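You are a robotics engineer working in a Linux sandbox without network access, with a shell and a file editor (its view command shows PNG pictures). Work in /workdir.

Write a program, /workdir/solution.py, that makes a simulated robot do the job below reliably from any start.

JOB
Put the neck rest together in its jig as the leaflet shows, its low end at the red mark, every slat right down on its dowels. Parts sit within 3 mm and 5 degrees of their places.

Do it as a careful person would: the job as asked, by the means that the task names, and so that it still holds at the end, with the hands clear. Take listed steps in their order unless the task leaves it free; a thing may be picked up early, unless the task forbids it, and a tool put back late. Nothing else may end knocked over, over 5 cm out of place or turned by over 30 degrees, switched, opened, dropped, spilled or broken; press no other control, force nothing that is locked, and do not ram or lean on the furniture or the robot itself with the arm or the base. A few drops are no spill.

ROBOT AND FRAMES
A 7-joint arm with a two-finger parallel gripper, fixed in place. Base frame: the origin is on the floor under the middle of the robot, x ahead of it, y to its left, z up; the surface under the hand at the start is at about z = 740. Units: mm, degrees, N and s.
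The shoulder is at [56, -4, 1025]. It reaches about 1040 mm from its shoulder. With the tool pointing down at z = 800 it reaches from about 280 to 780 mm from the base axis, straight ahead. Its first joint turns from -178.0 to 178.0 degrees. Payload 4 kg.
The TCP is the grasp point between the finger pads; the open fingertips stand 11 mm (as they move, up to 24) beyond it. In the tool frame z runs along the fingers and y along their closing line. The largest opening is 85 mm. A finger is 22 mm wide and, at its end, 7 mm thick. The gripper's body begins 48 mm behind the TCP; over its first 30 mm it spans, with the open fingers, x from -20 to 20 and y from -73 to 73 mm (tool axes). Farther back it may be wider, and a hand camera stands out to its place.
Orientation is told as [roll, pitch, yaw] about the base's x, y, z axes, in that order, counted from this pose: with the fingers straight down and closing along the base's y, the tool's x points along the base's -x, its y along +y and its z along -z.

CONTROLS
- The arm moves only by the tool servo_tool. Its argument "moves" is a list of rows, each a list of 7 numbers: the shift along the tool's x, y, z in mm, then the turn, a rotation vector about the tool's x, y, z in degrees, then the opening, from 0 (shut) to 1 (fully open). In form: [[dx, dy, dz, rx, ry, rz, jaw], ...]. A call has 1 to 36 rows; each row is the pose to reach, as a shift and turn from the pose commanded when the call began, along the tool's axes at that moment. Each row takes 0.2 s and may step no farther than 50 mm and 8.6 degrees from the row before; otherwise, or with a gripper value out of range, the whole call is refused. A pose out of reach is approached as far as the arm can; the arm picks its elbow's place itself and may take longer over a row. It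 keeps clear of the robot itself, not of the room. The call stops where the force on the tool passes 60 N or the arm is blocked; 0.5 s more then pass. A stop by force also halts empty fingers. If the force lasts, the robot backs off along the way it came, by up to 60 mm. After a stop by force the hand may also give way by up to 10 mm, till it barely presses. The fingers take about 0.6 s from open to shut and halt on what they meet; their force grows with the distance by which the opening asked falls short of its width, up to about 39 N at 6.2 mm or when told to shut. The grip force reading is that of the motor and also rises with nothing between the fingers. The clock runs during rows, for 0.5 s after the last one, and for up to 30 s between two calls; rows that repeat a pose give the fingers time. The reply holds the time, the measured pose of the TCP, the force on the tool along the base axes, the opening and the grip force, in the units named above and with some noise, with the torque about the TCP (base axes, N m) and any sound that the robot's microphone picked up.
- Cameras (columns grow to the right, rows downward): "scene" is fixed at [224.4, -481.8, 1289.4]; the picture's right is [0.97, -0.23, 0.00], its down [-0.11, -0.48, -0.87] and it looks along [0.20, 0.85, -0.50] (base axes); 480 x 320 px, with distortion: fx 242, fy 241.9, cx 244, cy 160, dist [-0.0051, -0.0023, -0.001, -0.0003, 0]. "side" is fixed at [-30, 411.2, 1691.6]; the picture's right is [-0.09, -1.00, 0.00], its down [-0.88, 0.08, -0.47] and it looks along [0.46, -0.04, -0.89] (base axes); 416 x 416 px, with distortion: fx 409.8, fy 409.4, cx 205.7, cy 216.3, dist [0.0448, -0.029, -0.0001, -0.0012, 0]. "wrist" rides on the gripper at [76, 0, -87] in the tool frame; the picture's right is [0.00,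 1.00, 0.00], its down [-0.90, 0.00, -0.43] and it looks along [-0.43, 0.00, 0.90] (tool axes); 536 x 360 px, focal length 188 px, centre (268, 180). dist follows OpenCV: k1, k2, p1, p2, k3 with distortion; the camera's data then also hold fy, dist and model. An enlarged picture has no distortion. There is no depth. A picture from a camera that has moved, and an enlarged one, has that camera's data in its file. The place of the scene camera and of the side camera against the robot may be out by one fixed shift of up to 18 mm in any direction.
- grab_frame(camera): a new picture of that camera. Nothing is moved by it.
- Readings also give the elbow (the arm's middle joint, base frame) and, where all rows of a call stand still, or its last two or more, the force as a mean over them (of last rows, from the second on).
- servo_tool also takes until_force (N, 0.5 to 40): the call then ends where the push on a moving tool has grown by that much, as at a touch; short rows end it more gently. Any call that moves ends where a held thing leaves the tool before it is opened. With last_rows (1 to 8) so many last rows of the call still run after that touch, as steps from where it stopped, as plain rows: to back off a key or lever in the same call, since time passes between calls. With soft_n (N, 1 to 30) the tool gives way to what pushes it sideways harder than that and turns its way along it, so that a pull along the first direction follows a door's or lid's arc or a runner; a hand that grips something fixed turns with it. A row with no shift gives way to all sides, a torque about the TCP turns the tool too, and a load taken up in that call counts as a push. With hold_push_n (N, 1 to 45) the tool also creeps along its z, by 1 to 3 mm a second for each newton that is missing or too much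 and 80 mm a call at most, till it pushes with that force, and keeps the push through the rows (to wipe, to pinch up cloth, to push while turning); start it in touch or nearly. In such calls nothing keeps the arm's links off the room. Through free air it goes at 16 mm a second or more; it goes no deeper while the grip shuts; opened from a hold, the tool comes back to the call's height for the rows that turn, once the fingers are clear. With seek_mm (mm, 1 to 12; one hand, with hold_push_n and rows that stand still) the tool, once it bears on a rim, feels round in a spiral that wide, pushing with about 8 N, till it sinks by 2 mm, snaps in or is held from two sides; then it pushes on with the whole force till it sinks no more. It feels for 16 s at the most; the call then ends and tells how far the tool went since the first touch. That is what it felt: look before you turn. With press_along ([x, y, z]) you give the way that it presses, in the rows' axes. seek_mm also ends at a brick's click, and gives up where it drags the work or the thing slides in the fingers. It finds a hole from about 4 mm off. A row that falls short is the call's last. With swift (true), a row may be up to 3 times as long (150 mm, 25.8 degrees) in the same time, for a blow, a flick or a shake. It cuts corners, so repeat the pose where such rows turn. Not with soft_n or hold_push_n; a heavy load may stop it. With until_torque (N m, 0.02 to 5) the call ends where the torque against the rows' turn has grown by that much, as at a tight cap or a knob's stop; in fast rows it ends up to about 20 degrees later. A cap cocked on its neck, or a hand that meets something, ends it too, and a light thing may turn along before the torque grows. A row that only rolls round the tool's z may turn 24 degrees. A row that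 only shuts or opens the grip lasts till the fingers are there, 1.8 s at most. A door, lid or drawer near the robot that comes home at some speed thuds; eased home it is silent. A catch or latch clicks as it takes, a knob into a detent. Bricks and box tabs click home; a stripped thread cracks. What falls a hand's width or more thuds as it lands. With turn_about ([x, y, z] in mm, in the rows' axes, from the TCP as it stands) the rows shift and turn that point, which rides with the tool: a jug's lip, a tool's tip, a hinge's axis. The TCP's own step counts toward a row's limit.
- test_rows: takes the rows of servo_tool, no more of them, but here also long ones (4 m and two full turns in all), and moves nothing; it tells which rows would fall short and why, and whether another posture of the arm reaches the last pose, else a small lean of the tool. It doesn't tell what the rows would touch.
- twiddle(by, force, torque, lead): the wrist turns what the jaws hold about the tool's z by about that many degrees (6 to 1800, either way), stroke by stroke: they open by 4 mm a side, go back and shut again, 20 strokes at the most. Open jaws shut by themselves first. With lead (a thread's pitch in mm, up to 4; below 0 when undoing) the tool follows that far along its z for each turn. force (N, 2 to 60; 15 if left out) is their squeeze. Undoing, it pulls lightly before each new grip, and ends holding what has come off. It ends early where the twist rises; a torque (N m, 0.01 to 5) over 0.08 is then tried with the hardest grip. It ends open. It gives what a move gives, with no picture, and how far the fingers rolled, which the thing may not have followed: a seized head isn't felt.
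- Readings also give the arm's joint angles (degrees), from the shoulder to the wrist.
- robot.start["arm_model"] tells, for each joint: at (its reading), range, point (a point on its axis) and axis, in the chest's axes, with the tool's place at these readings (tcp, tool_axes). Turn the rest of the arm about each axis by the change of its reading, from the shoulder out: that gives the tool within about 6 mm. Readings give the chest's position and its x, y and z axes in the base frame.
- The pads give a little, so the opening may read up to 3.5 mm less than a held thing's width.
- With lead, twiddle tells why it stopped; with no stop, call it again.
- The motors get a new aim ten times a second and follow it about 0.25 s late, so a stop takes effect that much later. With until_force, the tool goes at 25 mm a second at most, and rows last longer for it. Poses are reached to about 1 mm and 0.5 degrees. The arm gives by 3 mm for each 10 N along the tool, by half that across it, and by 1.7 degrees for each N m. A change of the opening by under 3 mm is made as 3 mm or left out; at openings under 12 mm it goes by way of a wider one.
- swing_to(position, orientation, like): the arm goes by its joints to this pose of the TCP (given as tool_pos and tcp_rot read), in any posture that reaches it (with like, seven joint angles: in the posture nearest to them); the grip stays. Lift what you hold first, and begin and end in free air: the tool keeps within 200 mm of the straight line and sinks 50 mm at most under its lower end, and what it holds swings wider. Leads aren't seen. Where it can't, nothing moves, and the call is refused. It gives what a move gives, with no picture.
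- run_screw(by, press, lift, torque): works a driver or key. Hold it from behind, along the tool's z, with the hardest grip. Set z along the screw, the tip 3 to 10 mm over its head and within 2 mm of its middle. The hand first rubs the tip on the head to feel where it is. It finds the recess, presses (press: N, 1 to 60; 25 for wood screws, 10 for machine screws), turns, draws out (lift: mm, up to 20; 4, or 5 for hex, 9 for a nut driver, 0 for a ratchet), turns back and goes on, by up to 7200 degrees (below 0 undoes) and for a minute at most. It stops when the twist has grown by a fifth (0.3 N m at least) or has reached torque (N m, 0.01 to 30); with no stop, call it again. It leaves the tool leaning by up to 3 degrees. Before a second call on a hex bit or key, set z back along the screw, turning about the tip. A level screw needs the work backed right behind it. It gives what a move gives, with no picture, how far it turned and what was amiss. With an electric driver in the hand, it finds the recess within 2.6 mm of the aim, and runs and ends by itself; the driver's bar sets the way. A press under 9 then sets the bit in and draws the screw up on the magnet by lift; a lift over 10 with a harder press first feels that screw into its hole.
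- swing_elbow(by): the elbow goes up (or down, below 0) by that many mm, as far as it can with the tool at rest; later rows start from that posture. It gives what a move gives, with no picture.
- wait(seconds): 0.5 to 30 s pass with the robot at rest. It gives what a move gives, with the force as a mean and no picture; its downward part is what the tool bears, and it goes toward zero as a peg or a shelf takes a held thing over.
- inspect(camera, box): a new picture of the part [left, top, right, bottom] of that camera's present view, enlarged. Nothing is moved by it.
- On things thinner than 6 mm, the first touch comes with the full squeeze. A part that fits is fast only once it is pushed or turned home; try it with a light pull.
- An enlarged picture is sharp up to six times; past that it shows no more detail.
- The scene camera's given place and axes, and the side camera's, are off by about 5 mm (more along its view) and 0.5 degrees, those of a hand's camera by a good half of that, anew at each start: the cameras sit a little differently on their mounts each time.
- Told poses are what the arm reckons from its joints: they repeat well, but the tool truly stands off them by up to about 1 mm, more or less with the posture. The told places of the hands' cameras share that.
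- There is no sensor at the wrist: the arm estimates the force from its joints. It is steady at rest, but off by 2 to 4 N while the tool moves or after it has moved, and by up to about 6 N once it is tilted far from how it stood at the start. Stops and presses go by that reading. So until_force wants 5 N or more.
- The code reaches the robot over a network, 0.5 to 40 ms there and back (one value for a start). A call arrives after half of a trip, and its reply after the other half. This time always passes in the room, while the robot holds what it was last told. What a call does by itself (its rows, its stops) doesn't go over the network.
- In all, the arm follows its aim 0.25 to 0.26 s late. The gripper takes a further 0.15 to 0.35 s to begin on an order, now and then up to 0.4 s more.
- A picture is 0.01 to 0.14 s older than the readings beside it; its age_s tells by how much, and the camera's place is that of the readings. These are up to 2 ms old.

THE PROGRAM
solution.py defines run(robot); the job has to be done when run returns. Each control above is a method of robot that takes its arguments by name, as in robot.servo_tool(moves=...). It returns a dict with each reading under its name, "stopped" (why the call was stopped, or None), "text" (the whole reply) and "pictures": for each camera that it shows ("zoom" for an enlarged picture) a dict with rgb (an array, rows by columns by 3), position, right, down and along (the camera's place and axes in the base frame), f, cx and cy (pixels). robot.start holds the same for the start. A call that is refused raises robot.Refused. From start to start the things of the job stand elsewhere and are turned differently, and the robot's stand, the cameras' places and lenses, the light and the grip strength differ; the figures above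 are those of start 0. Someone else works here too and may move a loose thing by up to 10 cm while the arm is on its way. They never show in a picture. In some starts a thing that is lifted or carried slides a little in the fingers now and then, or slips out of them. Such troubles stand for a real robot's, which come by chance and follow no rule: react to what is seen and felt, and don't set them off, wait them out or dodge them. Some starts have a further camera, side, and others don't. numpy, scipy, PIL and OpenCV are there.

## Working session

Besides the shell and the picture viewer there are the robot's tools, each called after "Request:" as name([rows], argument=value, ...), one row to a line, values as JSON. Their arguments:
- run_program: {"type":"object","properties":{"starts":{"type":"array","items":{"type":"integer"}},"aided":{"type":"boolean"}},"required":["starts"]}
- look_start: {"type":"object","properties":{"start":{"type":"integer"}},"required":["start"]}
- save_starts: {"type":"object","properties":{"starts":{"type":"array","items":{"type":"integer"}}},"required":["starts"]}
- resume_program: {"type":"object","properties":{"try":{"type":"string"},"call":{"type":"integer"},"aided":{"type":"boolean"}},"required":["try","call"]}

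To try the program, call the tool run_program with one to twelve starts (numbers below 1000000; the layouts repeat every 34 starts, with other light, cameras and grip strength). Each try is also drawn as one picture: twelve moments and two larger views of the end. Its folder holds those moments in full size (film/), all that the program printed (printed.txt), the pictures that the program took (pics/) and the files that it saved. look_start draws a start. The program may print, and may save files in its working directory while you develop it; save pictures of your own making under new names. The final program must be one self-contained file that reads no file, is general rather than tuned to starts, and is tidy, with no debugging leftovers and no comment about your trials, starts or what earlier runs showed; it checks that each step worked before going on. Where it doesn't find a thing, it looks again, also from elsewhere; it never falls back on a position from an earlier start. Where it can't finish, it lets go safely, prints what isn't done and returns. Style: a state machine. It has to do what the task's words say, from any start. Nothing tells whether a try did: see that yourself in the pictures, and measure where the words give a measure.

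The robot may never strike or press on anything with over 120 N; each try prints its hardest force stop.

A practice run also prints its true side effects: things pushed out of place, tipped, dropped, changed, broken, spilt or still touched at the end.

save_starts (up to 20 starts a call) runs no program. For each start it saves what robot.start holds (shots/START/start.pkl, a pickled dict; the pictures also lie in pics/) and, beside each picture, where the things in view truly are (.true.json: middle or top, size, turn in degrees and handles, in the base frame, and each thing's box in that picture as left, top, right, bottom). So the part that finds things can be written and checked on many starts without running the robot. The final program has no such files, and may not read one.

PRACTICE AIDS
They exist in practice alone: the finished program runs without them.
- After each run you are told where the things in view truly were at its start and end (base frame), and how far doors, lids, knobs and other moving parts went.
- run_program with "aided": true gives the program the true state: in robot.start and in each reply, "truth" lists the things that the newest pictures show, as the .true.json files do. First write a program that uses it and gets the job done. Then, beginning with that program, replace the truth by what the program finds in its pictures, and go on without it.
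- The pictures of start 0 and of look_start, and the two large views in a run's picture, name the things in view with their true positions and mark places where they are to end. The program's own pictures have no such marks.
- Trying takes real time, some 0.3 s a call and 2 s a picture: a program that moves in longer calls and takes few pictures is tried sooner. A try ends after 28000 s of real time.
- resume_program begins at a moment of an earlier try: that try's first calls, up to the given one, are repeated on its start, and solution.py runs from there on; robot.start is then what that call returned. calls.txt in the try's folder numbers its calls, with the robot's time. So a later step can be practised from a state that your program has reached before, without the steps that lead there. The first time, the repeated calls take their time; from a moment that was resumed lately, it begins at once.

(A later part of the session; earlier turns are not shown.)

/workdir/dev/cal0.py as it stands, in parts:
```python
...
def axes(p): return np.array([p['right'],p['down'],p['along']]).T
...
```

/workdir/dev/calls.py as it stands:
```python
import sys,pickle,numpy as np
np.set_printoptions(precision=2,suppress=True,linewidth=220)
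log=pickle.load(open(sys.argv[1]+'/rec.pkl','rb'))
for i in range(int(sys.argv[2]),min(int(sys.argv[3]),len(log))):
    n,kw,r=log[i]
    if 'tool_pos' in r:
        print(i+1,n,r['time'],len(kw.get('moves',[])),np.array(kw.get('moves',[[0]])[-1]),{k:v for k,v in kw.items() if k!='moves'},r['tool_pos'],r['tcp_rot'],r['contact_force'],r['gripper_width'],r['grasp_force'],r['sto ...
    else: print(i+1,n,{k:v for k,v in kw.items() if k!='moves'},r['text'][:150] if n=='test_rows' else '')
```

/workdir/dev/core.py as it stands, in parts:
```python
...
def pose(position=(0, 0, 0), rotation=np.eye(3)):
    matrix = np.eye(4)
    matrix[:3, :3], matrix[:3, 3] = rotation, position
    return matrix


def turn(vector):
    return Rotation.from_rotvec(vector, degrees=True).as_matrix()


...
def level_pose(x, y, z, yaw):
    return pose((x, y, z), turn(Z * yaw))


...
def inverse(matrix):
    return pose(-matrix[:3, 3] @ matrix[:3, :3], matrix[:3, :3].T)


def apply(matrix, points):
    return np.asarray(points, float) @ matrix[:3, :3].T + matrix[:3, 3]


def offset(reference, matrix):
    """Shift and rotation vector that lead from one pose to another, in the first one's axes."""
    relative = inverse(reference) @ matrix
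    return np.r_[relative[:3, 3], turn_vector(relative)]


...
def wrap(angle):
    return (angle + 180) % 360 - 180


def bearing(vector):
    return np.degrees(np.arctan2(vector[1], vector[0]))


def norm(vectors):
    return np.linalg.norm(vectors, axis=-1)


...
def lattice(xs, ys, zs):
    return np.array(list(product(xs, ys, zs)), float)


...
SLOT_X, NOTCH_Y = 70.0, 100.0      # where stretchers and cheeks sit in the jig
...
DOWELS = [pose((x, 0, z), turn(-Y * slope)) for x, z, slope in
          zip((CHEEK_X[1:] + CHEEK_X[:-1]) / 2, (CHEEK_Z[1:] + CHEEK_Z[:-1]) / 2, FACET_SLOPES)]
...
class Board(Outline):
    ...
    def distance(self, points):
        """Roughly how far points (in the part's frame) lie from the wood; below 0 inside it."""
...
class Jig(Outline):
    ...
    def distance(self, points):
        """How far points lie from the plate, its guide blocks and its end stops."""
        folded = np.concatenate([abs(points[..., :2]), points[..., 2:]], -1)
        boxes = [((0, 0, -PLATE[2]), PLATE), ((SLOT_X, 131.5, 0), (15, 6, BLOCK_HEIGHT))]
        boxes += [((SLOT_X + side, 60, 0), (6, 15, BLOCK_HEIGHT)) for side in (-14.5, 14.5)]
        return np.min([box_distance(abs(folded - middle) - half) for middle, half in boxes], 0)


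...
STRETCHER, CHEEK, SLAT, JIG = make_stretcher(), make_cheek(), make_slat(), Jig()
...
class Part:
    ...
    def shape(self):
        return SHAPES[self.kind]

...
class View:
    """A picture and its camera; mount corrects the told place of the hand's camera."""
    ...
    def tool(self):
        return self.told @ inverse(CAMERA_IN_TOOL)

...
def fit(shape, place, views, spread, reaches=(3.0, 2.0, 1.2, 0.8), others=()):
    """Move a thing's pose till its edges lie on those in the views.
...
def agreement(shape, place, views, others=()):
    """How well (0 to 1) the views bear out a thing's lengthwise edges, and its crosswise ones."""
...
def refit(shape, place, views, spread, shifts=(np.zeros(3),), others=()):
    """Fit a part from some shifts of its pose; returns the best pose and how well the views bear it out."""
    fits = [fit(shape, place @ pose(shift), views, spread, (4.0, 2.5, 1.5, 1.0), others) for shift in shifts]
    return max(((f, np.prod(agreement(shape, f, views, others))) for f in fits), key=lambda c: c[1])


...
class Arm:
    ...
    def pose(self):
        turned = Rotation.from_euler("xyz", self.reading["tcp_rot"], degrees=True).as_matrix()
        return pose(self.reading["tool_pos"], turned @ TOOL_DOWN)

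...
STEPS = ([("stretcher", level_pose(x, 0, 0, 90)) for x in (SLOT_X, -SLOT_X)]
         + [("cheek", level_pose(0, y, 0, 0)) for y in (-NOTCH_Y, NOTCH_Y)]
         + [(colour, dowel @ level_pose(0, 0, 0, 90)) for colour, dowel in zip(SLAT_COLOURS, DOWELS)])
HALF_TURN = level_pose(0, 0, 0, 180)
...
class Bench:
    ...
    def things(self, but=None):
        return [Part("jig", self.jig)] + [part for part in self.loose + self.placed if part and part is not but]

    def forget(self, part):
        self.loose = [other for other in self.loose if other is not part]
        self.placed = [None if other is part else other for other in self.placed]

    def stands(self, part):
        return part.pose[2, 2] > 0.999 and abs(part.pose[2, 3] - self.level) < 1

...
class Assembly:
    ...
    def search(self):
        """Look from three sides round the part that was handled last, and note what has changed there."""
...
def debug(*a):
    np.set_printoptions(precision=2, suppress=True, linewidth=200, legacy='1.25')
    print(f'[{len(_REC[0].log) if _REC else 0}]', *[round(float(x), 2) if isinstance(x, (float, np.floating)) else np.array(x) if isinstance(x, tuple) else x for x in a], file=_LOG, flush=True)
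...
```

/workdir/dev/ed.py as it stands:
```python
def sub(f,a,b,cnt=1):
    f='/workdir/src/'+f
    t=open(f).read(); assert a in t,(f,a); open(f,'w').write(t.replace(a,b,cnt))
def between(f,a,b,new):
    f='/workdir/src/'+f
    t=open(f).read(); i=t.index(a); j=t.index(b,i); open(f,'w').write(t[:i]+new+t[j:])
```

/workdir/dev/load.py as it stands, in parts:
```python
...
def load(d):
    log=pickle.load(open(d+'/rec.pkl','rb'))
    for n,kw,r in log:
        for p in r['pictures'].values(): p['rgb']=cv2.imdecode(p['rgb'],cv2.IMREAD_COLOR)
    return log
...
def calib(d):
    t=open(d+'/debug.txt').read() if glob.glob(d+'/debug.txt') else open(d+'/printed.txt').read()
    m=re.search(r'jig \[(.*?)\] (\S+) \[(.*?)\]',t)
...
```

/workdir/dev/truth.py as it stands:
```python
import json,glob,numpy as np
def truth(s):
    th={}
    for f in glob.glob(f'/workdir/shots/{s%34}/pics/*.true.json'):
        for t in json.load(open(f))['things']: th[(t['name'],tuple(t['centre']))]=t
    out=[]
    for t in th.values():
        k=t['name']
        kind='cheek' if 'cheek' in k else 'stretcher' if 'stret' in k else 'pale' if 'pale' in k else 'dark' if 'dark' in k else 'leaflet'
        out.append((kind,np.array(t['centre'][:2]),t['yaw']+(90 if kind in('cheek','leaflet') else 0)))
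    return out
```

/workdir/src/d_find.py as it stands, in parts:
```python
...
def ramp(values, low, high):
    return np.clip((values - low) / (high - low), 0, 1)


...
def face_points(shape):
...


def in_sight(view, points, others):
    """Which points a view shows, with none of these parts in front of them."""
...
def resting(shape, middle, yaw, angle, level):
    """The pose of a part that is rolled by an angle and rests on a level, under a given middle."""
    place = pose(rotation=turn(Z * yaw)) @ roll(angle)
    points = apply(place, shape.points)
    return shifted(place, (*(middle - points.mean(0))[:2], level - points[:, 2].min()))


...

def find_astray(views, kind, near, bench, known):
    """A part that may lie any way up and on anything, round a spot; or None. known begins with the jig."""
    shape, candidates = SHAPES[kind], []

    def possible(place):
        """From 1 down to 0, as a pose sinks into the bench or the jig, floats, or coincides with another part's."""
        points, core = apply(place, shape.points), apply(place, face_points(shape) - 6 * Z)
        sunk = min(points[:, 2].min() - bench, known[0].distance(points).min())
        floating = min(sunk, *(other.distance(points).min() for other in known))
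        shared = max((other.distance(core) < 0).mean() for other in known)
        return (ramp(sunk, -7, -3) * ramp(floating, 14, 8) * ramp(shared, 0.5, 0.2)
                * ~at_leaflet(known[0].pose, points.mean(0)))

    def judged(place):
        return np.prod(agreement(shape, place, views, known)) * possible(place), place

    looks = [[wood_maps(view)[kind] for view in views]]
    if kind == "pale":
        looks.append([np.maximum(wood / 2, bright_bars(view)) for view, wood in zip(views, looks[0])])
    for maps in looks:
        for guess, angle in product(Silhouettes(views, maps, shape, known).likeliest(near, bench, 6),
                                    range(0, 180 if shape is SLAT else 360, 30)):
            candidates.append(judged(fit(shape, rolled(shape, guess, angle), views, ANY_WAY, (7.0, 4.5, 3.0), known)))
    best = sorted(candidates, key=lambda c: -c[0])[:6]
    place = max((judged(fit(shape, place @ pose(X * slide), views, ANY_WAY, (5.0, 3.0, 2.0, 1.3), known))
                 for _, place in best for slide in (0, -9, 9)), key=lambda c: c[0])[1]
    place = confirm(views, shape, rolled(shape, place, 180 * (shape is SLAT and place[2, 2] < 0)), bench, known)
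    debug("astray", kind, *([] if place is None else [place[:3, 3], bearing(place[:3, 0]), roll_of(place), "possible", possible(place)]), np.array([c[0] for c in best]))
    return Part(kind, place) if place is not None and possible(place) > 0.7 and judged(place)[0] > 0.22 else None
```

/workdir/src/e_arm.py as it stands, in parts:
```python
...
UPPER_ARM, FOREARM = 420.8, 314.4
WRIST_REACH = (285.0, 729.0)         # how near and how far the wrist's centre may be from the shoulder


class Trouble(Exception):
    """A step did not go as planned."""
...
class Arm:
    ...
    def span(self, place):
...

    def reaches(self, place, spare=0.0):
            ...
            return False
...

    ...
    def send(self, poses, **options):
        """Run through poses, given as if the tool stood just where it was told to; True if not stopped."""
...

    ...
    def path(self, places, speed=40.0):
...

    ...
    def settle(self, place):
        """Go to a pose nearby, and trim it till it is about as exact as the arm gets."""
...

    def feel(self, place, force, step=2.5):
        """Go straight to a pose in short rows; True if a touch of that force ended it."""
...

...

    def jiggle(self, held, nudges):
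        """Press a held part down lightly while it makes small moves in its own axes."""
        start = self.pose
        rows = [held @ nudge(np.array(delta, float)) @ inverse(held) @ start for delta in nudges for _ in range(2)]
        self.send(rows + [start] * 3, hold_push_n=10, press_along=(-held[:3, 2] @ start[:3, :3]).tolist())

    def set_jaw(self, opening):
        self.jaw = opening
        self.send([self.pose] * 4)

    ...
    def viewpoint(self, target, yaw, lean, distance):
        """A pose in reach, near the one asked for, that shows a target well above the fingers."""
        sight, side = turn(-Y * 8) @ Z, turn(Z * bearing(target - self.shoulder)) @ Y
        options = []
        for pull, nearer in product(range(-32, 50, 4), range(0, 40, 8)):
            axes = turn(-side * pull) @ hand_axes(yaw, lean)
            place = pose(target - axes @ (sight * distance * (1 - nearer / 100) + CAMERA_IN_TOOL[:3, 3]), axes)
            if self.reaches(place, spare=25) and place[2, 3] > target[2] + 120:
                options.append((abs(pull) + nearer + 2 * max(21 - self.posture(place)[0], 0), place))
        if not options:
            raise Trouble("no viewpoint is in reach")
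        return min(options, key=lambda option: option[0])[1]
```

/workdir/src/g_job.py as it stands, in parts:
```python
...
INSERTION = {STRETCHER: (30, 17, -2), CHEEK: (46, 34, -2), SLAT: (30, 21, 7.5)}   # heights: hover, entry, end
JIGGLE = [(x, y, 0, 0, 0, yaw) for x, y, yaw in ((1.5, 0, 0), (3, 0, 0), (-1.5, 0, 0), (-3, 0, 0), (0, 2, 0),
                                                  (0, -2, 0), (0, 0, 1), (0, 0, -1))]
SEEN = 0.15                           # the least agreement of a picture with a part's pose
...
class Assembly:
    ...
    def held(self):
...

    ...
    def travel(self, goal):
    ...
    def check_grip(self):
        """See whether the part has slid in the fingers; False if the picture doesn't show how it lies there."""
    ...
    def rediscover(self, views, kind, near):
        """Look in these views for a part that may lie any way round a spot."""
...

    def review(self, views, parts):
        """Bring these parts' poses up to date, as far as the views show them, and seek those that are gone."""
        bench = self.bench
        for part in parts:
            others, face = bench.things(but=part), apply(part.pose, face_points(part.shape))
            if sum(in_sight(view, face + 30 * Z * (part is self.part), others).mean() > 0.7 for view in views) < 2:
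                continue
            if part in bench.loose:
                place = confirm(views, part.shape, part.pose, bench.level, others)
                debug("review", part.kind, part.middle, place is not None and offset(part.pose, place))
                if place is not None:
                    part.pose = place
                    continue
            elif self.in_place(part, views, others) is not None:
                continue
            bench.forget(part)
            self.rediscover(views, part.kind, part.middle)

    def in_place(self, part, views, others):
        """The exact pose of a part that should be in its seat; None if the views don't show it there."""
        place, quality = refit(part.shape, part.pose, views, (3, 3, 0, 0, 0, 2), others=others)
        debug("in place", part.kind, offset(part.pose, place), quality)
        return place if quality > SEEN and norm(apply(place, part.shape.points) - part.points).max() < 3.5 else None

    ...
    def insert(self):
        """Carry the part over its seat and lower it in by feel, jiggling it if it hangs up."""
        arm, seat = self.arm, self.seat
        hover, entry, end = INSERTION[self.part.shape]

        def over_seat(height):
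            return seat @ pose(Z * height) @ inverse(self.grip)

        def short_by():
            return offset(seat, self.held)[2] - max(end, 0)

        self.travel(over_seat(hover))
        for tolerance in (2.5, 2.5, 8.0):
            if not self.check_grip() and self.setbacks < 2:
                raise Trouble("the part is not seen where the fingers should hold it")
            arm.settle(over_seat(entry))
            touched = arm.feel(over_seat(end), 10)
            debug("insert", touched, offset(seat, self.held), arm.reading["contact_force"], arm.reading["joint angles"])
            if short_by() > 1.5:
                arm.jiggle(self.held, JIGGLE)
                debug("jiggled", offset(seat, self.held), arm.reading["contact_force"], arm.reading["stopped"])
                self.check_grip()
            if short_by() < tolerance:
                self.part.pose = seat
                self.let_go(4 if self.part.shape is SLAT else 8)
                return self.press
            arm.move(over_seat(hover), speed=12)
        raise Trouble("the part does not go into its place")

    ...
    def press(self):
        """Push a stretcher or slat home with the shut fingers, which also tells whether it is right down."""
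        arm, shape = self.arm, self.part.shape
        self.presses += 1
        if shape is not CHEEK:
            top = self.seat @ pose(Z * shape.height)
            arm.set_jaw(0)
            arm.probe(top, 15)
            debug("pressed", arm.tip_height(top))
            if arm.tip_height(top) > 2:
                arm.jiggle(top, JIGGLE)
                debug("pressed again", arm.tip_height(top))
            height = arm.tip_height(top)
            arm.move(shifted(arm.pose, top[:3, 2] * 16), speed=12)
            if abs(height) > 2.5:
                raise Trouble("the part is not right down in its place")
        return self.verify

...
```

```bash
cd /workdir && cat > dev/stat2.py <<'P'
import sys,glob,re,numpy as np
np.set_printoptions(precision=2,suppress=True,linewidth=200)
for d in sorted(glob.glob(sys.argv[1])):
    try: L=open(d+'/debug.txt').read().split('\n')
    except: continue
    E=[]
    for i,l in enumerate(L):
        if 'in hand' in l and 'HELD pale' in L[i+1]+L[i+1].replace('dark','pale') and any('] insert' in x for x in L[i+2:i+5]):
            m=re.search(r'slat in part \[(.*?)\] in tool \[(.*?)\]',L[i+2])
            if m: E.append(list(map(float,m[2].split())))
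    j=[l for l in L if '] jig ' in l]
    if E: print(d[5:],len(E),np.median(E,0),np.std(E,0),j[0][:150])
P
python3 dev/stat2.py 'runs/0[12]*'; grep -E "in place (cheek|stretcher)" runs/024_start10/debug.txt
```

```text
016_start12 7 [ 0.5   0.41 -0.51] [0.32 0.29 0.29] [22] jig [440.96 301.26 751.61] 44.93 [-3.08 -1.06 -2.71  0.18  0.13  0.01] [0.72 0.66]
016_start14 8 [ 0.45  0.26 -0.29] [0.29 0.28 0.28] [22] jig [474.87 -99.8  751.6 ] -0.12 [-0.68  0.3   3.06 -0.04  0.05  0.01] [0.67 0.66]
016_start4 8 [-0.01 -0.18  0.06] [0.87 0.3  2.23] [22] jig [441.72 371.61 751.81] 45.01 [ 3.79  2.74  0.3  -0.27  0.07  0.04] [0.67 0.66]
016_start5 7 [ 0.34 -0.09 -0.9 ] [0.53 0.36 0.34] [22] jig [ 474.54 -149.28  751.53] -0.03 [-1.87  0.79  8.7   0.17  0.02  0.  ] [0.7  0.66]
017_start1 7 [ 0.6   0.08 -0.57] [0.75 0.46 0.3 ] [22] jig [524.94 199.1  751.51] 0.08 [ 1.97 -0.38  1.76 -0.24 -0.08  0.01] [0.67 0.66]
017_start26 7 [-0.3   0.02  0.27] [0.24 0.22 0.28] [22] jig [513.27 299.76 752.  ] 45.0 [-0.59  0.27 -4.4   0.08  0.18  0.01] [0.68 0.67]
021_start2 6 [ 0.9   0.95 -2.69] [1.49 0.88 3.61] [21] jig [407.08 336.56 751.68] 44.85 [ 0.85  0.6  -0.02  0.12  0.11  0.05] [0.63 0.67]
021_start22 7 [ 0.25  0.08 -0.54] [0.27 0.33 0.67] [22] jig [407.03 335.59 752.61] 45.01 [-0.56  0.57 -1.37  0.09  0.01 -0.03] [0.65 0.65]
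021_start6 5 [ 0.85 -0.13 -0.56] [0.31 0.27 0.14] [22] jig [547.28 335.19 751.4 ] 45.0 [ 0.41  0.63  0.94 -0.05  0.17  0.04] [0.69 0.69]
021_start7 1 [ 0.03  0.26 -0.39] [0. 0. 0.] [22] jig [474.07   0.76 751.5 ] 0.15 [ 1.51  2.07  0.46 -0.04  0.18  0.07] [0.66 0.69]
023_start17 20 [-1.19  9.63 13.35] [2.31 5.14 8.43] [22] jig [477.23 406.   751.7 ] 45.07 [-1.83  0.41 -1.04 -0.14 -0.22 -0.06] [0.69 0.66]
023_start2 7 [-0.27  0.26 -0.08] [0.41 0.4  1.43] [21] jig [407.12 336.56 751.69] 44.86 [ 1.    0.76 -0.02  0.15  0.09  0.03] [0.64 0.68]
023_start27 7 [ 0.63  0.02 -0.15] [0.58 0.2  0.43] [21] jig [406.78 476.35 752.09] 45.03 [-1.37 -3.12  0.8   0.28 -0.14 -0.03] [0.7  0.68]
023_start6 7 [ 0.08 -0.15 -0.34] [0.62 0.38 0.35] [22] jig [547.27 335.24 751.41] 44.98 [ 0.54  0.44  0.98 -0.07  0.13  0.06] [0.7  0.68]
024_start10 16 [ 1.77  0.06 -0.26] [0.84 0.38 2.49] [22] jig [ 473.94 -150.02  751.1 ] -0.22 [ 0.04 -1.02 -0.73  0.05 -0.04 -0.06] [0.61 0.65]
024_start14 3 [0.39 0.29 0.02] [0.18 0.18 0.26] [22] jig [474.84 -99.78 751.6 ] -0.12 [-0.56  0.41  3.07 -0.01  0.03  0.  ] [0.66 0.69]
024_start17 7 [ 0.46  0.01 -0.29] [0.28 0.3  0.41] [22] jig [477.27 406.02 751.7 ] 45.07 [-1.8   0.33 -1.03 -0.15 -0.22 -0.06] [0.69 0.67]
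024_start7 7 [-0.17 -0.23 -0.5 ] [0.36 0.16 0.46] [22] jig [474.     0.76 751.5 ] 0.14 [ 1.26  2.    0.36 -0.06  0.22  0.09] [0.67 0.68]
[105] in place stretcher [-0.37 -0.47 -0.   -0.   -0.   -0.11] 0.43
[128] in place stretcher [-0.53  0.26 -0.   -0.    0.   -0.1 ] 0.39
[147] in place stretcher [ 0.47 -0.19  0.   -0.    0.    0.13] 0.28
[165] in place stretcher [-0.13 -0.09  0.   -0.    0.    0.02] 0.29
[183] in place stretcher [ 0.46 -0.15  0.    0.   -0.    0.09] 0.28
[202] in place stretcher [ 1.71 -0.48  0.   -0.   -0.    0.19] 0.29
[226] in place stretcher [ 0.42  1.03  0.    0.   -0.   -0.11] 0.26
[226] in place stretcher [-0.24  0.78  0.    0.   -0.    0.04] 0.23
[249] in place cheek [ 0.    0.21  0.    0.    0.   -0.11] 0.31
[269] in place cheek [-0.43 -0.14  0.   -0.    0.    0.2 ] 0.34
[280] in place cheek [-0.19  0.26  0.   -0.    0.    0.08] 0.14
[358] in place cheek [-0.24  0.76  0.    0.    0.   -0.59] 0.29
```

```bash
cd /workdir && cat > dev/t2.py <<'P'
from load import *
class Group(Outline):
    def __init__(self, parts):
        self.parts = parts
        self.samples = np.vstack([np.hstack([apply(p.pose, p.shape.samples[:, :3])] + [p.shape.samples[:, k:k+3] @ p.pose[:3, :3].T for k in (3,6,9)] + [p.shape.samples[:, 12:]]) for p in parts])
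    def contains(self, points, margin=0.0):
        return np.any([p.distance(points) < margin for p in self.parts], 0)
for d in sys.argv[1:]:
    d='runs/'+d
    log=load(d); jig,m=calib(d)
    L=open(d+'/debug.txt').read().split('\n')
    last=[r['truth'] for n,kw,r in log if r.get('truth')][-1]
    ch=np.array([t['centre'] for t in last if 'cheek' in t['name']]); st=np.array([t['centre'] for t in last if 'stretcher' in t['name']])
    sl=np.array([t['centre'] for t in last if 'slat' in t['name'] and t['centre'][2]>780])
    yaw=45*round(bearing(jig[:3,0])/45)
    if len(sl)!=7: continue
    c=sl.mean(0)-turn(Z*yaw)@np.mean([apply(D,7.5*Z) for D in DOWELS],0)
    tj=level_pose(c[0],c[1],752,yaw)
    rows=[]
    for i,l in enumerate(L):
        if m0:=re.search(r'== step (\d+)',l): step=int(m0[1])
        if 'in hand' in l and ('HELD pale' in L[i+1] or 'HELD dark' in L[i+1]) and '] insert' in L[i+3]+L[i+4] and 'truth' in L[i+2]:
            k=int(re.match(r'\[(\d+)\]',l)[1])-1
            pic=list(log[k][2]['pictures'].values())[0]; v=View(pic,m,29)
            h=np.array(list(map(float,re.search(r'\[([^\[]*?)\] (\S+) \S+$',L[i+1])[1].split())))
            e0=np.array(list(map(float,re.search(r'in part \[(.*?)\]',L[i+2])[1].split())))
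            hb=float(L[i+1].split()[-2])
            seat=jig@STEPS[step][1]; 
            if abs(wrap(bearing(seat[:3,0])-hb))>90: seat=seat@HALF_TURN
            R=seat[:3,:3]; held=pose(h-7.5*R[:,2],R); true_c=h+R@e0
            if abs(e0).max()>3.5: continue
            tseat=tj@inverse(jig)@seat
            others=[Part(kk,jig@pl) for kk,pl in STEPS[4:step]]
            g=Group([Part(kk,pl) for kk,pl in STEPS[2:4]])
            free,q=refit(SLAT,held,[v],(6,0.3,3,0.3,4,0.4))
            out=[]
            for spread in ((1.5,1.5,1.5,0.1,0.1,0.3),(1.5,1.5,0.3,0,0,0.3)):
                f=fit(g,jig,[v],spread,(3,2,1.2,0.8),others+[Part('pale',free)])
                s2=f@inverse(jig)@seat
                es=(s2[:3,3]-tseat[:3,3])@R
                out+=[es]
            eh=(apply(free,7.5*Z)-true_c)@R
            sg=np.sign(R[:,0]@v.tool[:3,0]); S=np.array([sg,sg,1])
            rows.append(np.r_[-e0*S,eh*S,out[0]*S,out[1]*S,(seat[:3,3]-tseat[:3,3])@R*S,np.prod(agreement(g,f,[v],others+[Part('pale',free)]))])
    rows=np.array(rows)
    if len(rows):
        print(d,len(rows),'q',rows[:,-1].min())
        for name,a in (('V0',rows[:,0:3]-rows[:,12:15]),('held0',rows[:,0:3]),('free',rows[:,3:6]),('seatz',rows[:,6:9]),('V1',rows[:,0:3]-rows[:,6:9]),('V2',rows[:,3:6]-rows[:,6:9]),('V3',rows[:,3:6]-rows[:,9:12])):
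            print('   ',name,a.mean(0),a.std(0))
P
python3 dev/t2.py 024_start10 024_start7 024_start17 023_start2 023_start27 023_start6 017_start1 017_start26 021_start22
```

```text
runs/024_start10 13 q 0.05132151456464556
    V0 [-1.64  0.12  0.18] [0.73 0.47 0.53]
    held0 [-1.46 -0.02 -0.62] [0.56 0.32 0.54]
    free [-0.99  0.1  -0.27] [0.98 0.43 1.2 ]
    seatz [-0.8  -0.05 -1.17] [0.47 1.07 0.61]
    V1 [-0.66  0.03  0.55] [0.49 1.11 0.86]
    V2 [-0.2   0.15  0.89] [0.94 0.92 1.38]
    V3 [-0.2   0.11  0.97] [0.95 1.1  1.33]
runs/024_start7 7 q 0.10541157504074722
    V0 [-0.9  -0.56 -0.17] [0.36 0.14 0.37]
    held0 [ 0.43 -0.25 -0.61] [0.45 0.16 0.38]
    free [ 0.77 -0.11 -0.6 ] [0.46 0.06 0.54]
    seatz [ 1.16  0.04 -0.41] [0.39 0.35 0.74]
    V1 [-0.72 -0.3  -0.19] [0.62 0.34 0.92]
    V2 [-0.39 -0.15 -0.18] [0.5  0.31 0.6 ]
    V3 [-0.41 -0.2  -0.13] [0.37 0.17 0.52]
runs/024_start17 7 q 0.1027880955922063
    V0 [-0.13  0.96 -0.41] [0.46 0.3  0.3 ]
    held0 [-0.26  0.08 -0.52] [0.41 0.3  0.31]
    free [ 0.   -0.24 -0.97] [0.31 0.35 0.69]
    seatz [ 0.37 -0.89 -0.5 ] [0.13 0.23 0.4 ]
    V1 [-0.63  0.98 -0.02] [0.39 0.37 0.39]
    V2 [-0.37  0.65 -0.47] [0.28 0.43 0.99]
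    V3 [-0.24  0.66 -0.82] [0.37 0.44 0.74]
runs/023_start2 6 q 0.09075386122382259
    V0 [-0.05 -0.19  0.25] [0.59 0.52 0.36]
    held0 [ 0.34  0.22 -0.18] [0.15 0.29 0.37]
    free [0.42 0.43 0.46] [0.55 0.47 1.16]
    seatz [ 0.54  1.24 -0.15] [0.56 0.97 0.41]
    V1 [-0.2  -1.02 -0.04] [0.55 1.07 0.46]
    V2 [-0.12 -0.81  0.6 ] [0.65 0.9  1.2 ]
    V3 [-0.28 -0.8   0.97] [0.63 0.89 1.19]
runs/023_start27 7 q 0.12173231419409986
    V0 [-0.31  0.21 -0.46] [0.51 0.2  0.48]
    held0 [-0.52  0.05 -0.4 ] [0.52 0.2  0.49]
    free [-0.37  0.33 -1.21] [0.5  0.31 1.58]
    seatz [ 0.44 -0.43 -0.53] [0.22 0.65 0.51]
    V1 [-0.96  0.47  0.13] [0.46 0.73 0.93]
    V2 [-0.81  0.76 -0.68] [0.4  0.81 1.8 ]
    V3 [-0.64  1.   -1.1 ] [0.5  0.52 1.56]
runs/023_start6 7 q 0.14535660859955657
    V0 [-0.45  0.51  0.3 ] [0.62 0.37 0.44]
    held0 [-0.03 -0.18 -0.15] [0.64 0.38 0.38]
    free [ 0.38 -0.44 -1.14] [0.75 0.43 1.82]
    seatz [ 0.73  0.12 -0.75] [0.46 0.3  0.76]
    V1 [-0.75 -0.3   0.6 ] [0.52 0.49 0.63]
    V2 [-0.34 -0.55 -0.39] [0.5  0.62 1.41]
    V3 [-0.37 -0.51 -0.5 ] [0.54 0.54 1.82]
runs/017_start1 7 q 0.07958623636888368
    V0 [-0.45  0.25 -0.08] [0.55 0.83 0.26]
    held0 [-0.58  0.25 -0.5 ] [0.78 0.46 0.28]
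    free [-0.56  0.38 -0.82] [0.97 0.25 0.85]
    seatz [-0.26  0.6  -0.63] [1.01 0.51 0.86]
    V1 [-0.32 -0.35  0.13] [0.52 0.64 0.69]
    V2 [-0.3  -0.22 -0.19] [0.51 0.52 0.96]
    V3 [-0.3  -0.29 -0.28] [0.44 0.51 0.86]
runs/017_start26 7 q 0.11254128692140118
    V0 [-0.12  0.62  0.25] [0.22 0.21 0.3 ]
    held0 [0.34 0.01 0.38] [0.22 0.22 0.31]
    free [ 0.69 -0.06  0.18] [0.3  0.24 0.42]
    seatz [ 0.39 -0.41  0.31] [0.28 0.37 0.12]
    V1 [-0.05  0.42  0.07] [0.32 0.51 0.23]
    V2 [ 0.3   0.35 -0.13] [0.31 0.54 0.39]
    V3 [0.22 0.32 0.04] [0.28 0.56 0.38]
runs/021_start22 7 q 0.12447213143821326
    V0 [-0.23 -0.34 -0.98] [0.28 0.31 0.63]
    held0 [-0.22  0.07 -0.45] [0.28 0.33 0.67]
    free [ 0.12 -0.23 -0.68] [0.55 0.57 1.7 ]
    seatz [ 0.18 -0.22  0.06] [0.46 0.48 0.37]
    V1 [-0.39  0.3  -0.51] [0.43 0.22 0.89]
    V2 [-0.06 -0.01 -0.73] [0.69 0.37 1.71]
    V3 [ 0.17  0.04 -1.25] [0.68 0.33 1.77]
```

```bash
cd /workdir && awk -F'[][]' '$2>=778' runs/024_start10/debug.txt | grep -v -E "confirm|   flat|elbow|route|TROUBLE" | cut -c1-210; sed -n '828,850p' runs/024_start10/calls.txt | cut -c1-200; python3 dev/calls.py runs/024_start10 828 850 | cut -c1-250
```

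```text
[778] in place pale [ 0.46  0.09  0.04 -0.    0.15 -0.36] 0.37
[778] == step 9 dark [442.61 188.35 739.1 ] roll 0.0 hand [-0.82  0.   25.87] [ 0.03 -0.   -1.  ] 39.0 4.82 True 0 0
[780] approach [-0.68  0.09  0.    0.    0.    0.36] 0.43 [21.9, 24.1, -6.7, 106.4, 4.5, 48.0, -27.9]
[782] approach [ 0.45  0.2  -0.    0.    0.   -0.04] 0.56 [23.3, 36.1, -4.6, 111.6, 6.5, 30.7, -29.3]
[786] down [-0.59  0.56  0.25  0.2  -0.2   0.07] 40.0
[787] shut 28.9 35.6 [-0.59  0.56  0.25  0.2  -0.2   0.07]
[788] taken [-0.13 -0.49 -0.    0.    0.   -0.02] 0.55
[788] HELD dark [441.95 188.05 746.62] 3.12 0.0
[788]    truth dark drilled slat in part [ 1.05 -0.11  1.38] in tool [ 1.09  0.11 -1.35] -177.0 0
[791] in hand [-0.   -0.12 -0.59] 0.55 [ 2.1  -0.05 -0.17  0.    2.05 -0.39] 0.42 28.9
[791] HELD dark [ 541.75 -150.34  875.62] -90.21 12.04
[791]    truth dark drilled slat in part [1.66 0.32 0.31] in tool [ 1.67 -0.32 -0.26] 90.0 12
[795] insert True [ 0.64  0.83 14.82 -0.25  0.04  0.04] [0.3, 4.1, -0.5] [-6.8, 30.0, 17.3, 102.9, -18.4, 37.8, -55.8]
[796] jiggled [ 1.13  2.24 14.66  0.25  0.05 -0.35] [0.4, 2.1, 9.7] None
[797] in hand [ 0.   -0.12 -0.56] 0.5 [ 0.73 -0.92 -3.75  0.02 -1.37  0.41] 0.57 28.9
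[797] HELD dark [ 547.21 -151.74  860.13] -90.6 12.24
[797]    truth dark drilled slat in part [ 1.26 -0.01  0.9 ] in tool [ 1.29  0.01 -0.86] 90.0 12
[799] in hand [-0.   -0.13 -0.61] 0.52 [ 0.1  -0.18 -0.6   0.01 -0.06  0.01] 0.53 28.9
[799] HELD dark [ 541.04 -150.19  869.69] -89.92 11.64
[799]    truth dark drilled slat in part [1.82 0.22 1.28] in tool [ 1.86 -0.23 -1.23] 90.0 12
[801] insert True [-0.02  0.45 14.43  0.25  0.19 -0.18] [-0.2, 1.8, 0.1] [-6.9, 29.8, 17.2, 103.6, -19.0, 36.9, -55.5]
[802] jiggled [-0.7   1.83  0.23  0.25  0.1  -0.16] [-3.5, 5.2, 10.4] None
[803] in hand [ 0.01 -0.71 -3.28] 0.27 [ 0.47 -0.81 -3.94 -0.01  0.06  0.24] 0.31 28.9
[803] HELD dark [ 549.81 -149.92  842.58] -90.4 12.24
[803]    truth dark drilled slat in part [1.06 1.13 4.29] in tool [ 1.2  -1.14 -4.25] 90.0 12
[807] pressed 0.74
[810] in place dark [-0.36 -0.63  0.13 -0.   -0.02 -0.09] 0.33
[810] == step 10 pale [475.15 117.82 749.53] roll -1.54 hand [-7.26  0.   27.75] [ 0.31 -0.   -0.95] 39.0 4.53 True 0 0
[812] approach [-11.47   3.07   0.23  -0.05   0.03  -1.22] 0.05 [32.7, 12.2, 6.7, 129.3, 23.3, 22.7, -47.5]
[820] review pale [474.83 118.03 757.02] [ -3.38   6.8  -10.11   1.59   2.47   2.33]
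[820] survey [('pale', [-3.0, 274.0, -12.0])] []
[820] == step 10 pale [472.36 124.41 739.1 ] roll 0.0 hand [-0.82  0.   25.87] [ 0.03 -0.   -1.  ] 39.0 4.7 True 0 0
[822] approach [-0.07  0.65 -0.   -0.    0.    0.01] 0.5 [24.7, 24.7, 10.2, 105.9, -4.8, 48.1, -11.0]
[824] approach [ 0.6   1.17 -0.   -0.    0.   -0.  ] 0.68 [23.5, 36.3, 9.0, 111.1, -9.3, 31.3, -7.6]
[828] down [ 0.55  0.13  0.19  0.11 -0.   -0.2 ] 40.0
[829] shut 28.9 35.9 [ 0.67  0.04 -0.11 -0.29  0.3  -0.19]
[830] taken [ 0.   -0.16 -0.    0.    0.    0.02] 0.7
[830] HELD pale [472.89 125.99 746.79] 1.14 0.0
[830]    truth pale drilled slat in part [ 1.11 -0.01  1.21] in tool [ 1.16  0.02 -1.17] 1.0 0
[833] in hand [ 0.01 -0.03 -0.59] 0.62 [-0.1  -0.1   0.43  0.01  0.56  0.03] 0.63 28.9
[833] HELD pale [ 588.99 -151.08  878.59] -90.47 0.0
[833]    truth pale drilled slat in part [1.91 0.02 0.41] in tool [ 1.93 -0.01 -0.34] -90.0 0
[835] insert True [ 0.43  0.46 15.34  0.26 -0.2   0.12] [0.9, 1.8, 2.8] [4.5, 43.4, 35.0, 79.5, -23.4, 63.7, -57.1]
[836] jiggled [ 0.57  1.95 15.44  0.46 -0.1   0.02] [0.7, 2.5, 8.8] None
[837] in hand [-0.   -0.   -0.13] 0.67 [-0.04 -0.07  0.93  0.01  0.99  0.02] 0.69 28.9
[837] HELD pale [ 591.12 -151.42  865.09] -90.25 0.31
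[837]    truth pale drilled slat in part [1.58 0.9  0.9 ] in tool [ 1.62 -0.89 -0.85] -90.0 0
[839] in hand [ 0.    0.   -0.23] 0.7 [-0.02 -0.04  0.3   0.01  0.51  0.02] 0.7 28.9
[839] HELD pale [ 587.46 -150.06  873.79] -90.18 0.39
[839]    truth pale drilled slat in part [1.93 0.54 1.23] in tool [ 1.98 -0.53 -1.15] -90.0 1
[841] insert True [-0.22  0.51 15.44  0.16 -0.11  0.11] [1.1, 1.8, 2.3] [4.3, 43.5, 34.7, 79.4, -23.2, 63.9, -57.2]
[842] jiggled [ 0.52  1.57 15.44  0.06 -0.21 -0.19] [-0.3, 2.1, 9.6] None
[843] in hand [ 0.01  0.   -0.38] 0.7 [-0.02 -0.05  0.7   0.01  0.86  0.07] 0.72 28.9
[843] HELD pale [ 590.79 -151.35  865.09] -90.46 0.0
[843]    truth pale drilled slat in part [1.65 0.23 0.91] in tool [ 1.69 -0.22 -0.84] -90.0 0
[845] in hand [-0.    0.   -0.25] 0.7 [-0.02 -0.04  0.29  0.01  0.51  0.07] 0.71 28.9
[845] HELD pale [ 587.56 -150.02  873.09] -90.48 0.1
[845]    truth pale drilled slat in part [1.98 0.45 0.91] in tool [ 2.02 -0.44 -0.83] -90.0 0
[848] insert True [ 0.13  0.21 15.34  0.16 -0.21 -0.29] [3.3, 2.3, 0.8] [4.3, 43.4, 34.6, 79.4, -23.1, 63.8, -57.7]
[849] jiggled [ 0.62  2.64 15.34  0.66 -0.21 -0.77] [2.5, 3.0, 10.3] None
[850] in hand [ 0.01  0.04 -0.42] 0.7 [ 0.03 -0.02  0.55  0.01  0.86  0.08] 0.72 28.9
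[850] HELD pale [ 591.78 -151.45  864.99] -91.04 0.59
[850]    truth pale drilled slat in part [1.55 0.26 1.01] in tool [ 1.59 -0.25 -0.94] -91.0 1
[854] pressed 0.73
[857] in place pale [-0.99 -0.77 -0.    0.    0.    0.1 ] 0.5
[863] in place pale [-1.83  0.44 -0.03 -0.    0.02  0.29] 0.36
[863] in place dark [ 0.82 -1.52  0.27  0.    0.01  0.06] 0.37
[863] in place pale [-0.31  0.19 -0.06  0.    0.03  0.11] 0.4
[863] in place pale [ 0.29  1.1   0.45  0.   -0.01  0.02] 0.33
[863] in place pale [-0.86  0.74  0.3   0.   -0.15  0.36] 0.31
[863] in place dark [ 0.45 -0.41  0.09  0.    0.    0.02] 0.24
[863] in place pale [-0.36  0.59  0.   -0.    0.   -0.03] 0.25
828 2207.8 s servo_tool
829 2207.8 s inspect
830 2209.2 s servo_tool
831 2214.1 s servo_tool
832 2214.1 s inspect
833 2215.3 s servo_tool
834 2217.1 s servo_tool
835 2221.4 s servo_tool
836 2221.4 s inspect
837 2222.8 s servo_tool
838 2222.8 s inspect
839 2223.9 s servo_tool
840 2225.8 s servo_tool
841 2230.1 s servo_tool
842 2230.1 s inspect
843 2231.4 s servo_tool
844 2231.5 s inspect
845 2232.6 s servo_tool
846 2233.8 s servo_tool
847 2235.6 s servo_tool
848 2239.9 s servo_tool
849 2239.9 s inspect
850 2241.9 s servo_tool
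829 servo_tool 2207.8 4 [0. 0. 0. 0. 0. 0. 0.] {} [472.7, 126.2, 765.1] [0.3, 2.3, -178.7] [1.1, 1.4, -0.7] 28.9 35.9 None
830 inspect {'camera': 'wrist', 'box': [108, 0, 429, 216]} 
831 servo_tool 2209.2 4 [  0.64   0.   -15.99   0.     0.     0.     0.  ] {} [472.0, 126.0, 781.6] [0.3, 2.3, -178.7] [0.9, 2.5, -1.1] 28.9 35.3 None
832 servo_tool 2214.1 22 [ 115.73  279.84 -110.34   -3.71   -0.53   91.33    0.  ] {} [589.3, -150.9, 896.9] [0.6, 2.3, 89.7] [0.7, 4.0, 1.4] 28.9 35.7 None
833 inspect {'camera': 'wrist', 'box': [108, 0, 430, 216]} 
834 servo_tool 2215.3 3 [-0.55 -0.24  7.92  0.25 -0.   -0.2   0.  ] {} [589.3, -150.6, 888.9] [0.6, 2.3, 89.7] [0.4, 2.1, 0.0] 28.9 36.3 None
835 servo_tool 2217.1 7 [-0.47 -0.3  13.43  0.25 -0.   -0.2   0.  ] {'until_force': 10} [589.8, -151.0, 883.3] [0.1, 2.5, 90.0] [0.9, 1.8, 2.8] 28.9 35.1 stopped in row 6: the force on the tool changed by as much as was asked; the commanded pose now 
836 servo_tool 2221.4 19 [0. 0. 0. 0. 0. 0. 0.] {'hold_push_n': 10, 'press_along': [-0.04004815027080205, -0.006200000091958695, 0.9991966599885733]} [591.2, -151.2, 883.4] [-0.1, 2.4, 89.9] [0.7, 2.5, 8.8] 28.9 36.2 None
837 inspect {'camera': 'wrist', 'box': [108, 0, 430, 216]} 
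838 servo_tool 2222.8 4 [  0.08   1.72 -14.57  -0.46  -0.11   0.     0.  ] {} [587.8, -150.0, 892.1] [0.7, 1.9, 90.0] [2.9, 2.8, -2.5] 28.9 35.5 None
839 inspect {'camera': 'wrist', 'box': [108, 0, 430, 216]} 
840 servo_tool 2223.9 3 [ 0.56 -1.7   3.14  0.34  0.39  0.11  0.  ] {} [589.2, -150.5, 888.9] [0.1, 2.5, 90.0] [2.3, 2.7, -0.7] 28.9 36.3 None
841 servo_tool 2225.8 7 [-0.42 -0.28 13.43 -0.26 -0.21  0.1   0.  ] {'until_force': 10} [589.9, -150.4, 883.4] [0.2, 2.4, 90.0] [1.1, 1.8, 2.3] 28.9 35.5 stopped in row 6: the force on the tool changed by as much as was asked; the commanded pose now 
842 servo_tool 2230.1 19 [0. 0. 0. 0. 0. 0. 0.] {'hold_push_n': 10, 'press_along': [-0.04004815027080205, -0.006200000091958693, 0.9991966599885732]} [591.0, -151.1, 883.4] [0.3, 2.5, 89.7] [-0.3, 2.1, 9.6] 28.9 35.7 None
843 inspect {'camera': 'wrist', 'box': [108, 0, 430, 216]} 
844 servo_tool 2231.4 4 [  0.21   1.62 -14.56  -0.05  -0.2   -0.2    0.  ] {} [587.9, -149.8, 891.4] [0.7, 2.4, 89.7] [0.9, 2.0, 0.6] 28.9 36.0 None
845 inspect {'camera': 'wrist', 'box': [108, 0, 430, 216]} 
846 servo_tool 2232.6 3 [ 0.75 -1.59  2.45  0.35 -0.1  -0.2   0.  ] {} [590.0, -151.5, 888.6] [0.3, 2.1, 90.2] [1.2, 3.3, 0.5] 28.9 35.4 None
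847 servo_tool 2233.8 3 [-0.82  0.54 -0.39 -0.07  0.19  0.31  0.  ] {} [589.2, -150.8, 889.5] [0.3, 2.1, 90.2] [1.8, 2.1, 0.1] 28.9 36.0 None
848 servo_tool 2235.6 7 [-0.65 -0.33 14.02 -0.07  0.19  0.31  0.  ] {'until_force': 10} [589.6, -150.7, 883.3] [0.2, 2.5, 89.6] [3.3, 2.3, 0.8] 28.9 35.8 stopped in row 7: the force on the tool changed by as much as was asked; the commanded pose now 
849 servo_tool 2239.9 19 [0. 0. 0. 0. 0. 0. 0.] {'hold_push_n': 10, 'press_along': [-0.04004815027080205, -0.006200000091958692, 0.999196659988573]} [591.8, -151.2, 883.3] [-0.3, 2.5, 89.1] [2.5, 3.0, 10.3] 28.9 35.7 None
850 inspect {'camera': 'wrist', 'box': [108, 0, 430, 216]} 
```

```bash
cd /workdir && cat > solution.py <<'P'
def run(robot):
    def show(r): print({k:r.get(k) for k in ('time','tool_pos','tcp_rot','contact_force','gripper_width','stopped')})
    def truth():
        r=robot.grab_frame(camera='wrist'); print([(t['centre'],t['yaw'],t['tilt']) for t in r['truth'] if 'slat' in t['name'] and t['centre'][0]>570])
    show(robot.start)
    r=robot.servo_tool(moves=[[0]*7]*6,hold_push_n=12,seek_mm=4,press_along=[-0.04,-0.006,0.999]); show(r); print(r['text']); truth()
P
```

```text
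(no output)
```

Request:
resume_program(try="runs/024_start10", call=834, aided=true)

```text
start 10: the program ran to its end; ended at 2224 s after 2 calls; force stops 0; side effects: wj rest slat4 is still touched; picture: runs/025_start10/film.png
truly, at the start (base frame, mm): notched stretcher middle [419.0, 29.0, 754.0], turned -3.0 degrees; notched stretcher middle [487.0, 78.0, 754.0], turned -3.0 degrees; dowelled cheek middle [470.0, 244.0, 793.0], turned -87.0 degrees; dowelled cheek middle [471.0, 338.0, 793.0], turned -98.0 degrees; pale drilled slat middle [502.0, -326.0, 747.0], turned -167.0 degrees; dark drilled slat middle [510.0, -544.0, 747.0], turned -6.0 degrees; pale drilled slat middle [534.0, -410.0, 747.0], turned 0.0 degrees; pale drilled slat middle [498.0, -457.0, 747.0], turned -1.0 degrees; pale drilled slat middle [474.0, 126.0, 747.0], turned 1.0 degrees; dark drilled slat middle [443.0, 189.0, 747.0], turned -177.0 degrees; pale drilled slat middle [433.0, -618.0, 747.0], turned 2.0 degrees
truly, at the end (base frame, mm): notched stretcher middle [405.0, -151.0, 766.0], turned -90.0 degrees; notched stretcher middle [545.0, -150.0, 766.0], turned -90.0 degrees; dowelled cheek middle [475.0, -50.0, 805.0], turned -90.0 degrees; dowelled cheek middle [474.0, -250.0, 805.0], turned -90.0 degrees; pale drilled slat middle [435.0, -151.0, 807.0], turned 90.0 degrees; dark drilled slat middle [397.0, -151.0, 798.0], turned 90.0 degrees; pale drilled slat middle [358.0, -151.0, 793.0], turned -90.0 degrees; pale drilled slat middle [472.0, -151.0, 820.0], turned 90.0 degrees; pale drilled slat middle [590.0, -149.0, 851.0], turned -90.0 degrees; dark drilled slat middle [548.0, -150.0, 847.0], turned 90.0 degrees; pale drilled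 slat middle [509.0, -150.0, 835.0], turned 90.0 degrees; leaflet middle [796.0, -123.0, 873.0], turned -100.0 degrees
{'time': 2217.1, 'tool_pos': [589.7, -151.1, 883.4], 'tcp_rot': [0.1, 2.5, 90.0], 'contact_force': [0.9, 1.8, 2.8], 'gripper_width': 28.9, 'stopped': "stopped in row 6: the force on the tool changed by as much as was asked; the commanded pose now lies on the row's line, as far along as the tool got"}
{'time': 2223.5, 'tool_pos': [589.5, -147.7, 868.7], 'tcp_rot': [0.4, 2.3, 89.9], 'contact_force': [3.0, 3.2, 0.5], 'gripper_width': 28.9, 'stopped': 'stopped in row 6: it sank and bears again, or is held from two sides; the commanded pose is now the measured one'}
time: 2223.5
tool_pos: [589.5, -147.7, 868.7]
tcp_rot: [0.4, 2.3, 89.9]
contact_force: [3.0, 3.2, 0.5]
mean force: [1.28, 1.83, 8.25]
moment: [-0.55, 0.51, 0.0]
gripper_width: 28.9
grasp_force: 36.0
joint angles: [4.4, 44.5, 34.3, 80.4, -23.8, 62.2, -57.2]
elbow: [356.9, 16.9, 1323.0]
joints allow a turn about the tool's z of: [140.0, -290.0]
the tool went since the first touch: [-0.3, 3.5, -14.5]
chest position: [0.1, -0.1, 1024.6]
chest axes: [[1.0, 0.0, 0.0], [0.0, 1.0, 0.0], [0.0, 0.0, 1.0]]
stopped in row 6: it sank and bears again, or is held from two sides; the commanded pose is now the measured one
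[([590.0, -149.0, 851.0], -90.0, 0)]
```

```bash
cd /workdir && cp -r src src_bak_024 && python3 - <<'P'
import sys; sys.path.insert(0,'dev')
from ed import *
# seek
between('e_arm.py','    def jiggle(','    def set_jaw','''    def bear_down(self, held, rows, **options):
        self.send(rows, hold_push_n=12, press_along=(-held[:3, 2] @ self.pose[:3, :3]).tolist(), **options)

    def seek(self, held):
        """Press a held part down lightly while the tool feels round for the place where it sinks in."""
        self.bear_down(held, [self.pose] * 6, seek_mm=5)

    def jiggle(self, held):
        """Press a held part down lightly while it makes small moves in its own axes."""
        places = [held @ level_pose(x, y, 0, yaw) @ inverse(held) @ self.pose for x, y, yaw in JIGGLE]
        self.bear_down(held, [place for place in places for _ in range(2)])

''')
sub('e_arm.py','''may be from the shoulder
''','''may be from the shoulder
JIGGLE = ((0, 0, 1), (0, 0, -1), (0, 0, 2), (0, 0, -2), (0, 2, 0), (0, -2, 0), (2, 0, 0), (-2, 0, 0), (0, 0, 0))
''')
between('g_job.py','JIGGLE = [','SEEN =','')
sub('g_job.py','arm.jiggle(top, JIGGLE)','arm.jiggle(top)')
between('g_job.py','''        def short_by():''','''            if short_by() < tolerance:''','''        def short_by():
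            return apply(inverse(seat) @ self.held, lattice((-NOTCH_Y, NOTCH_Y), (0,), (0,)))[:, 2].max() - max(end, 0)

        self.travel(over_seat(hover))
        for tolerance in (3.0, 3.0, 8.0):
            if not self.check_grip() and self.setbacks < 2:
                raise Trouble("the part is not seen where the fingers should hold it")
            arm.settle(over_seat(entry))
            touched = arm.feel(over_seat(end), 10)
            debug("insert", touched, offset(seat, self.held), arm.reading["contact_force"], arm.reading["joint angles"])
            for coax in (arm.seek, arm.jiggle):
                if short_by() > 2:
                    coax(self.held)
                    debug("jiggled", offset(seat, self.held), arm.reading["contact_force"], coax.__name__, arm.reading["stopped"])
                    self.check_grip()
''')
sub('g_job.py','lower it in by feel, jiggling it if it hangs up','lower it in by feel, coaxing it if it hangs up')
# viewpoints
sub('e_arm.py','''if self.reaches(place, spare=25) and place[2, 3] > target[2] + 120:''','''if self.reaches(place, spare=25) and self.span(place) > 380 and place[2, 3] > target[2] + 120:''')
# review
between('g_job.py','    def review(','    def in_place','''    def still_there(self, part, views, least):
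        """False if the views show that a part has left its pose; a loose part's pose is brought up to date."""
        others = self.bench.things(but=part)
        face = apply(part.pose, face_points(part.shape))
        if sum(in_sight(view, face, others).mean() > 0.7 for view in views) < 2:
            return True
        place = self.in_place(part, views, others, least)
        if place is not None and self.bench.stands(part):
            part.pose = place
        return place is not None

    def review(self, views, parts):
        """See which of these parts have moved, and seek them; the one that was handled last is sought anyway."""
        bench = self.bench
        gone = [part for part in parts if part is self.part or not self.still_there(part, views, SEEN)]
        steps = [bench.placed.index(part) if part in bench.placed else None for part in gone]
        for part in gone:
            bench.forget(part)
        for part in gone:
            self.rediscover(views, part.kind, part.middle)
        for part, step in zip(gone, steps):
            if part is self.part or part.kind not in bench.missing or overlap(part, bench.things()) > 0.2:
                continue
            if self.still_there(part, views, 0.6 * SEEN):
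                debug("restored", part.kind, step)
                if step is None:
                    bench.loose.append(part)
                else:
                    bench.placed[step] = part

''')
sub('g_job.py','''    def in_place(self, part, views, others):
        """The exact pose of a part that should be in its seat; None if the views don't show it there."""''','''    def in_place(self, part, views, others, least=SEEN):
        """The exact pose of a part that should not have moved; None if the views don't show it there."""''')
sub('g_job.py','''return place if quality > SEEN and norm(apply(place, part.shape.points) - part.points).max() < 3.5 else None''',
 '''return place if quality > least and norm(apply(place, part.shape.points) - part.points).max() < 3.5 else None''')
sub('d_find.py','''def find_astray(''','''def overlap(part, others):
    """The largest share of a part's length that lies inside another thing."""
    core = apply(part.pose, face_points(part.shape) - 6 * Z)
    return max((other.distance(core) < 0).mean() for other in others)


def find_astray(''')
sub('d_find.py','''        points, core = apply(place, shape.points), apply(place, face_points(shape) - 6 * Z)
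''','''        points = apply(place, shape.points)
''')
sub('d_find.py','''        shared = max((other.distance(core) < 0).mean() for other in known)
        return (ramp(sunk, -7, -3) * ramp(floating, 14, 8) * ramp(shared, 0.5, 0.2)
''','''        return (ramp(sunk, -7, -3) * ramp(floating, 14, 8) * ramp(overlap(Part(kind, place), known), 0.5, 0.2)
''')
P
grep -n "self.part not in bench.things" src/g_job.py
```

```text
203:        if self.part and self.part not in bench.things() and self.part.kind in bench.missing and self.setbacks < 3:
```

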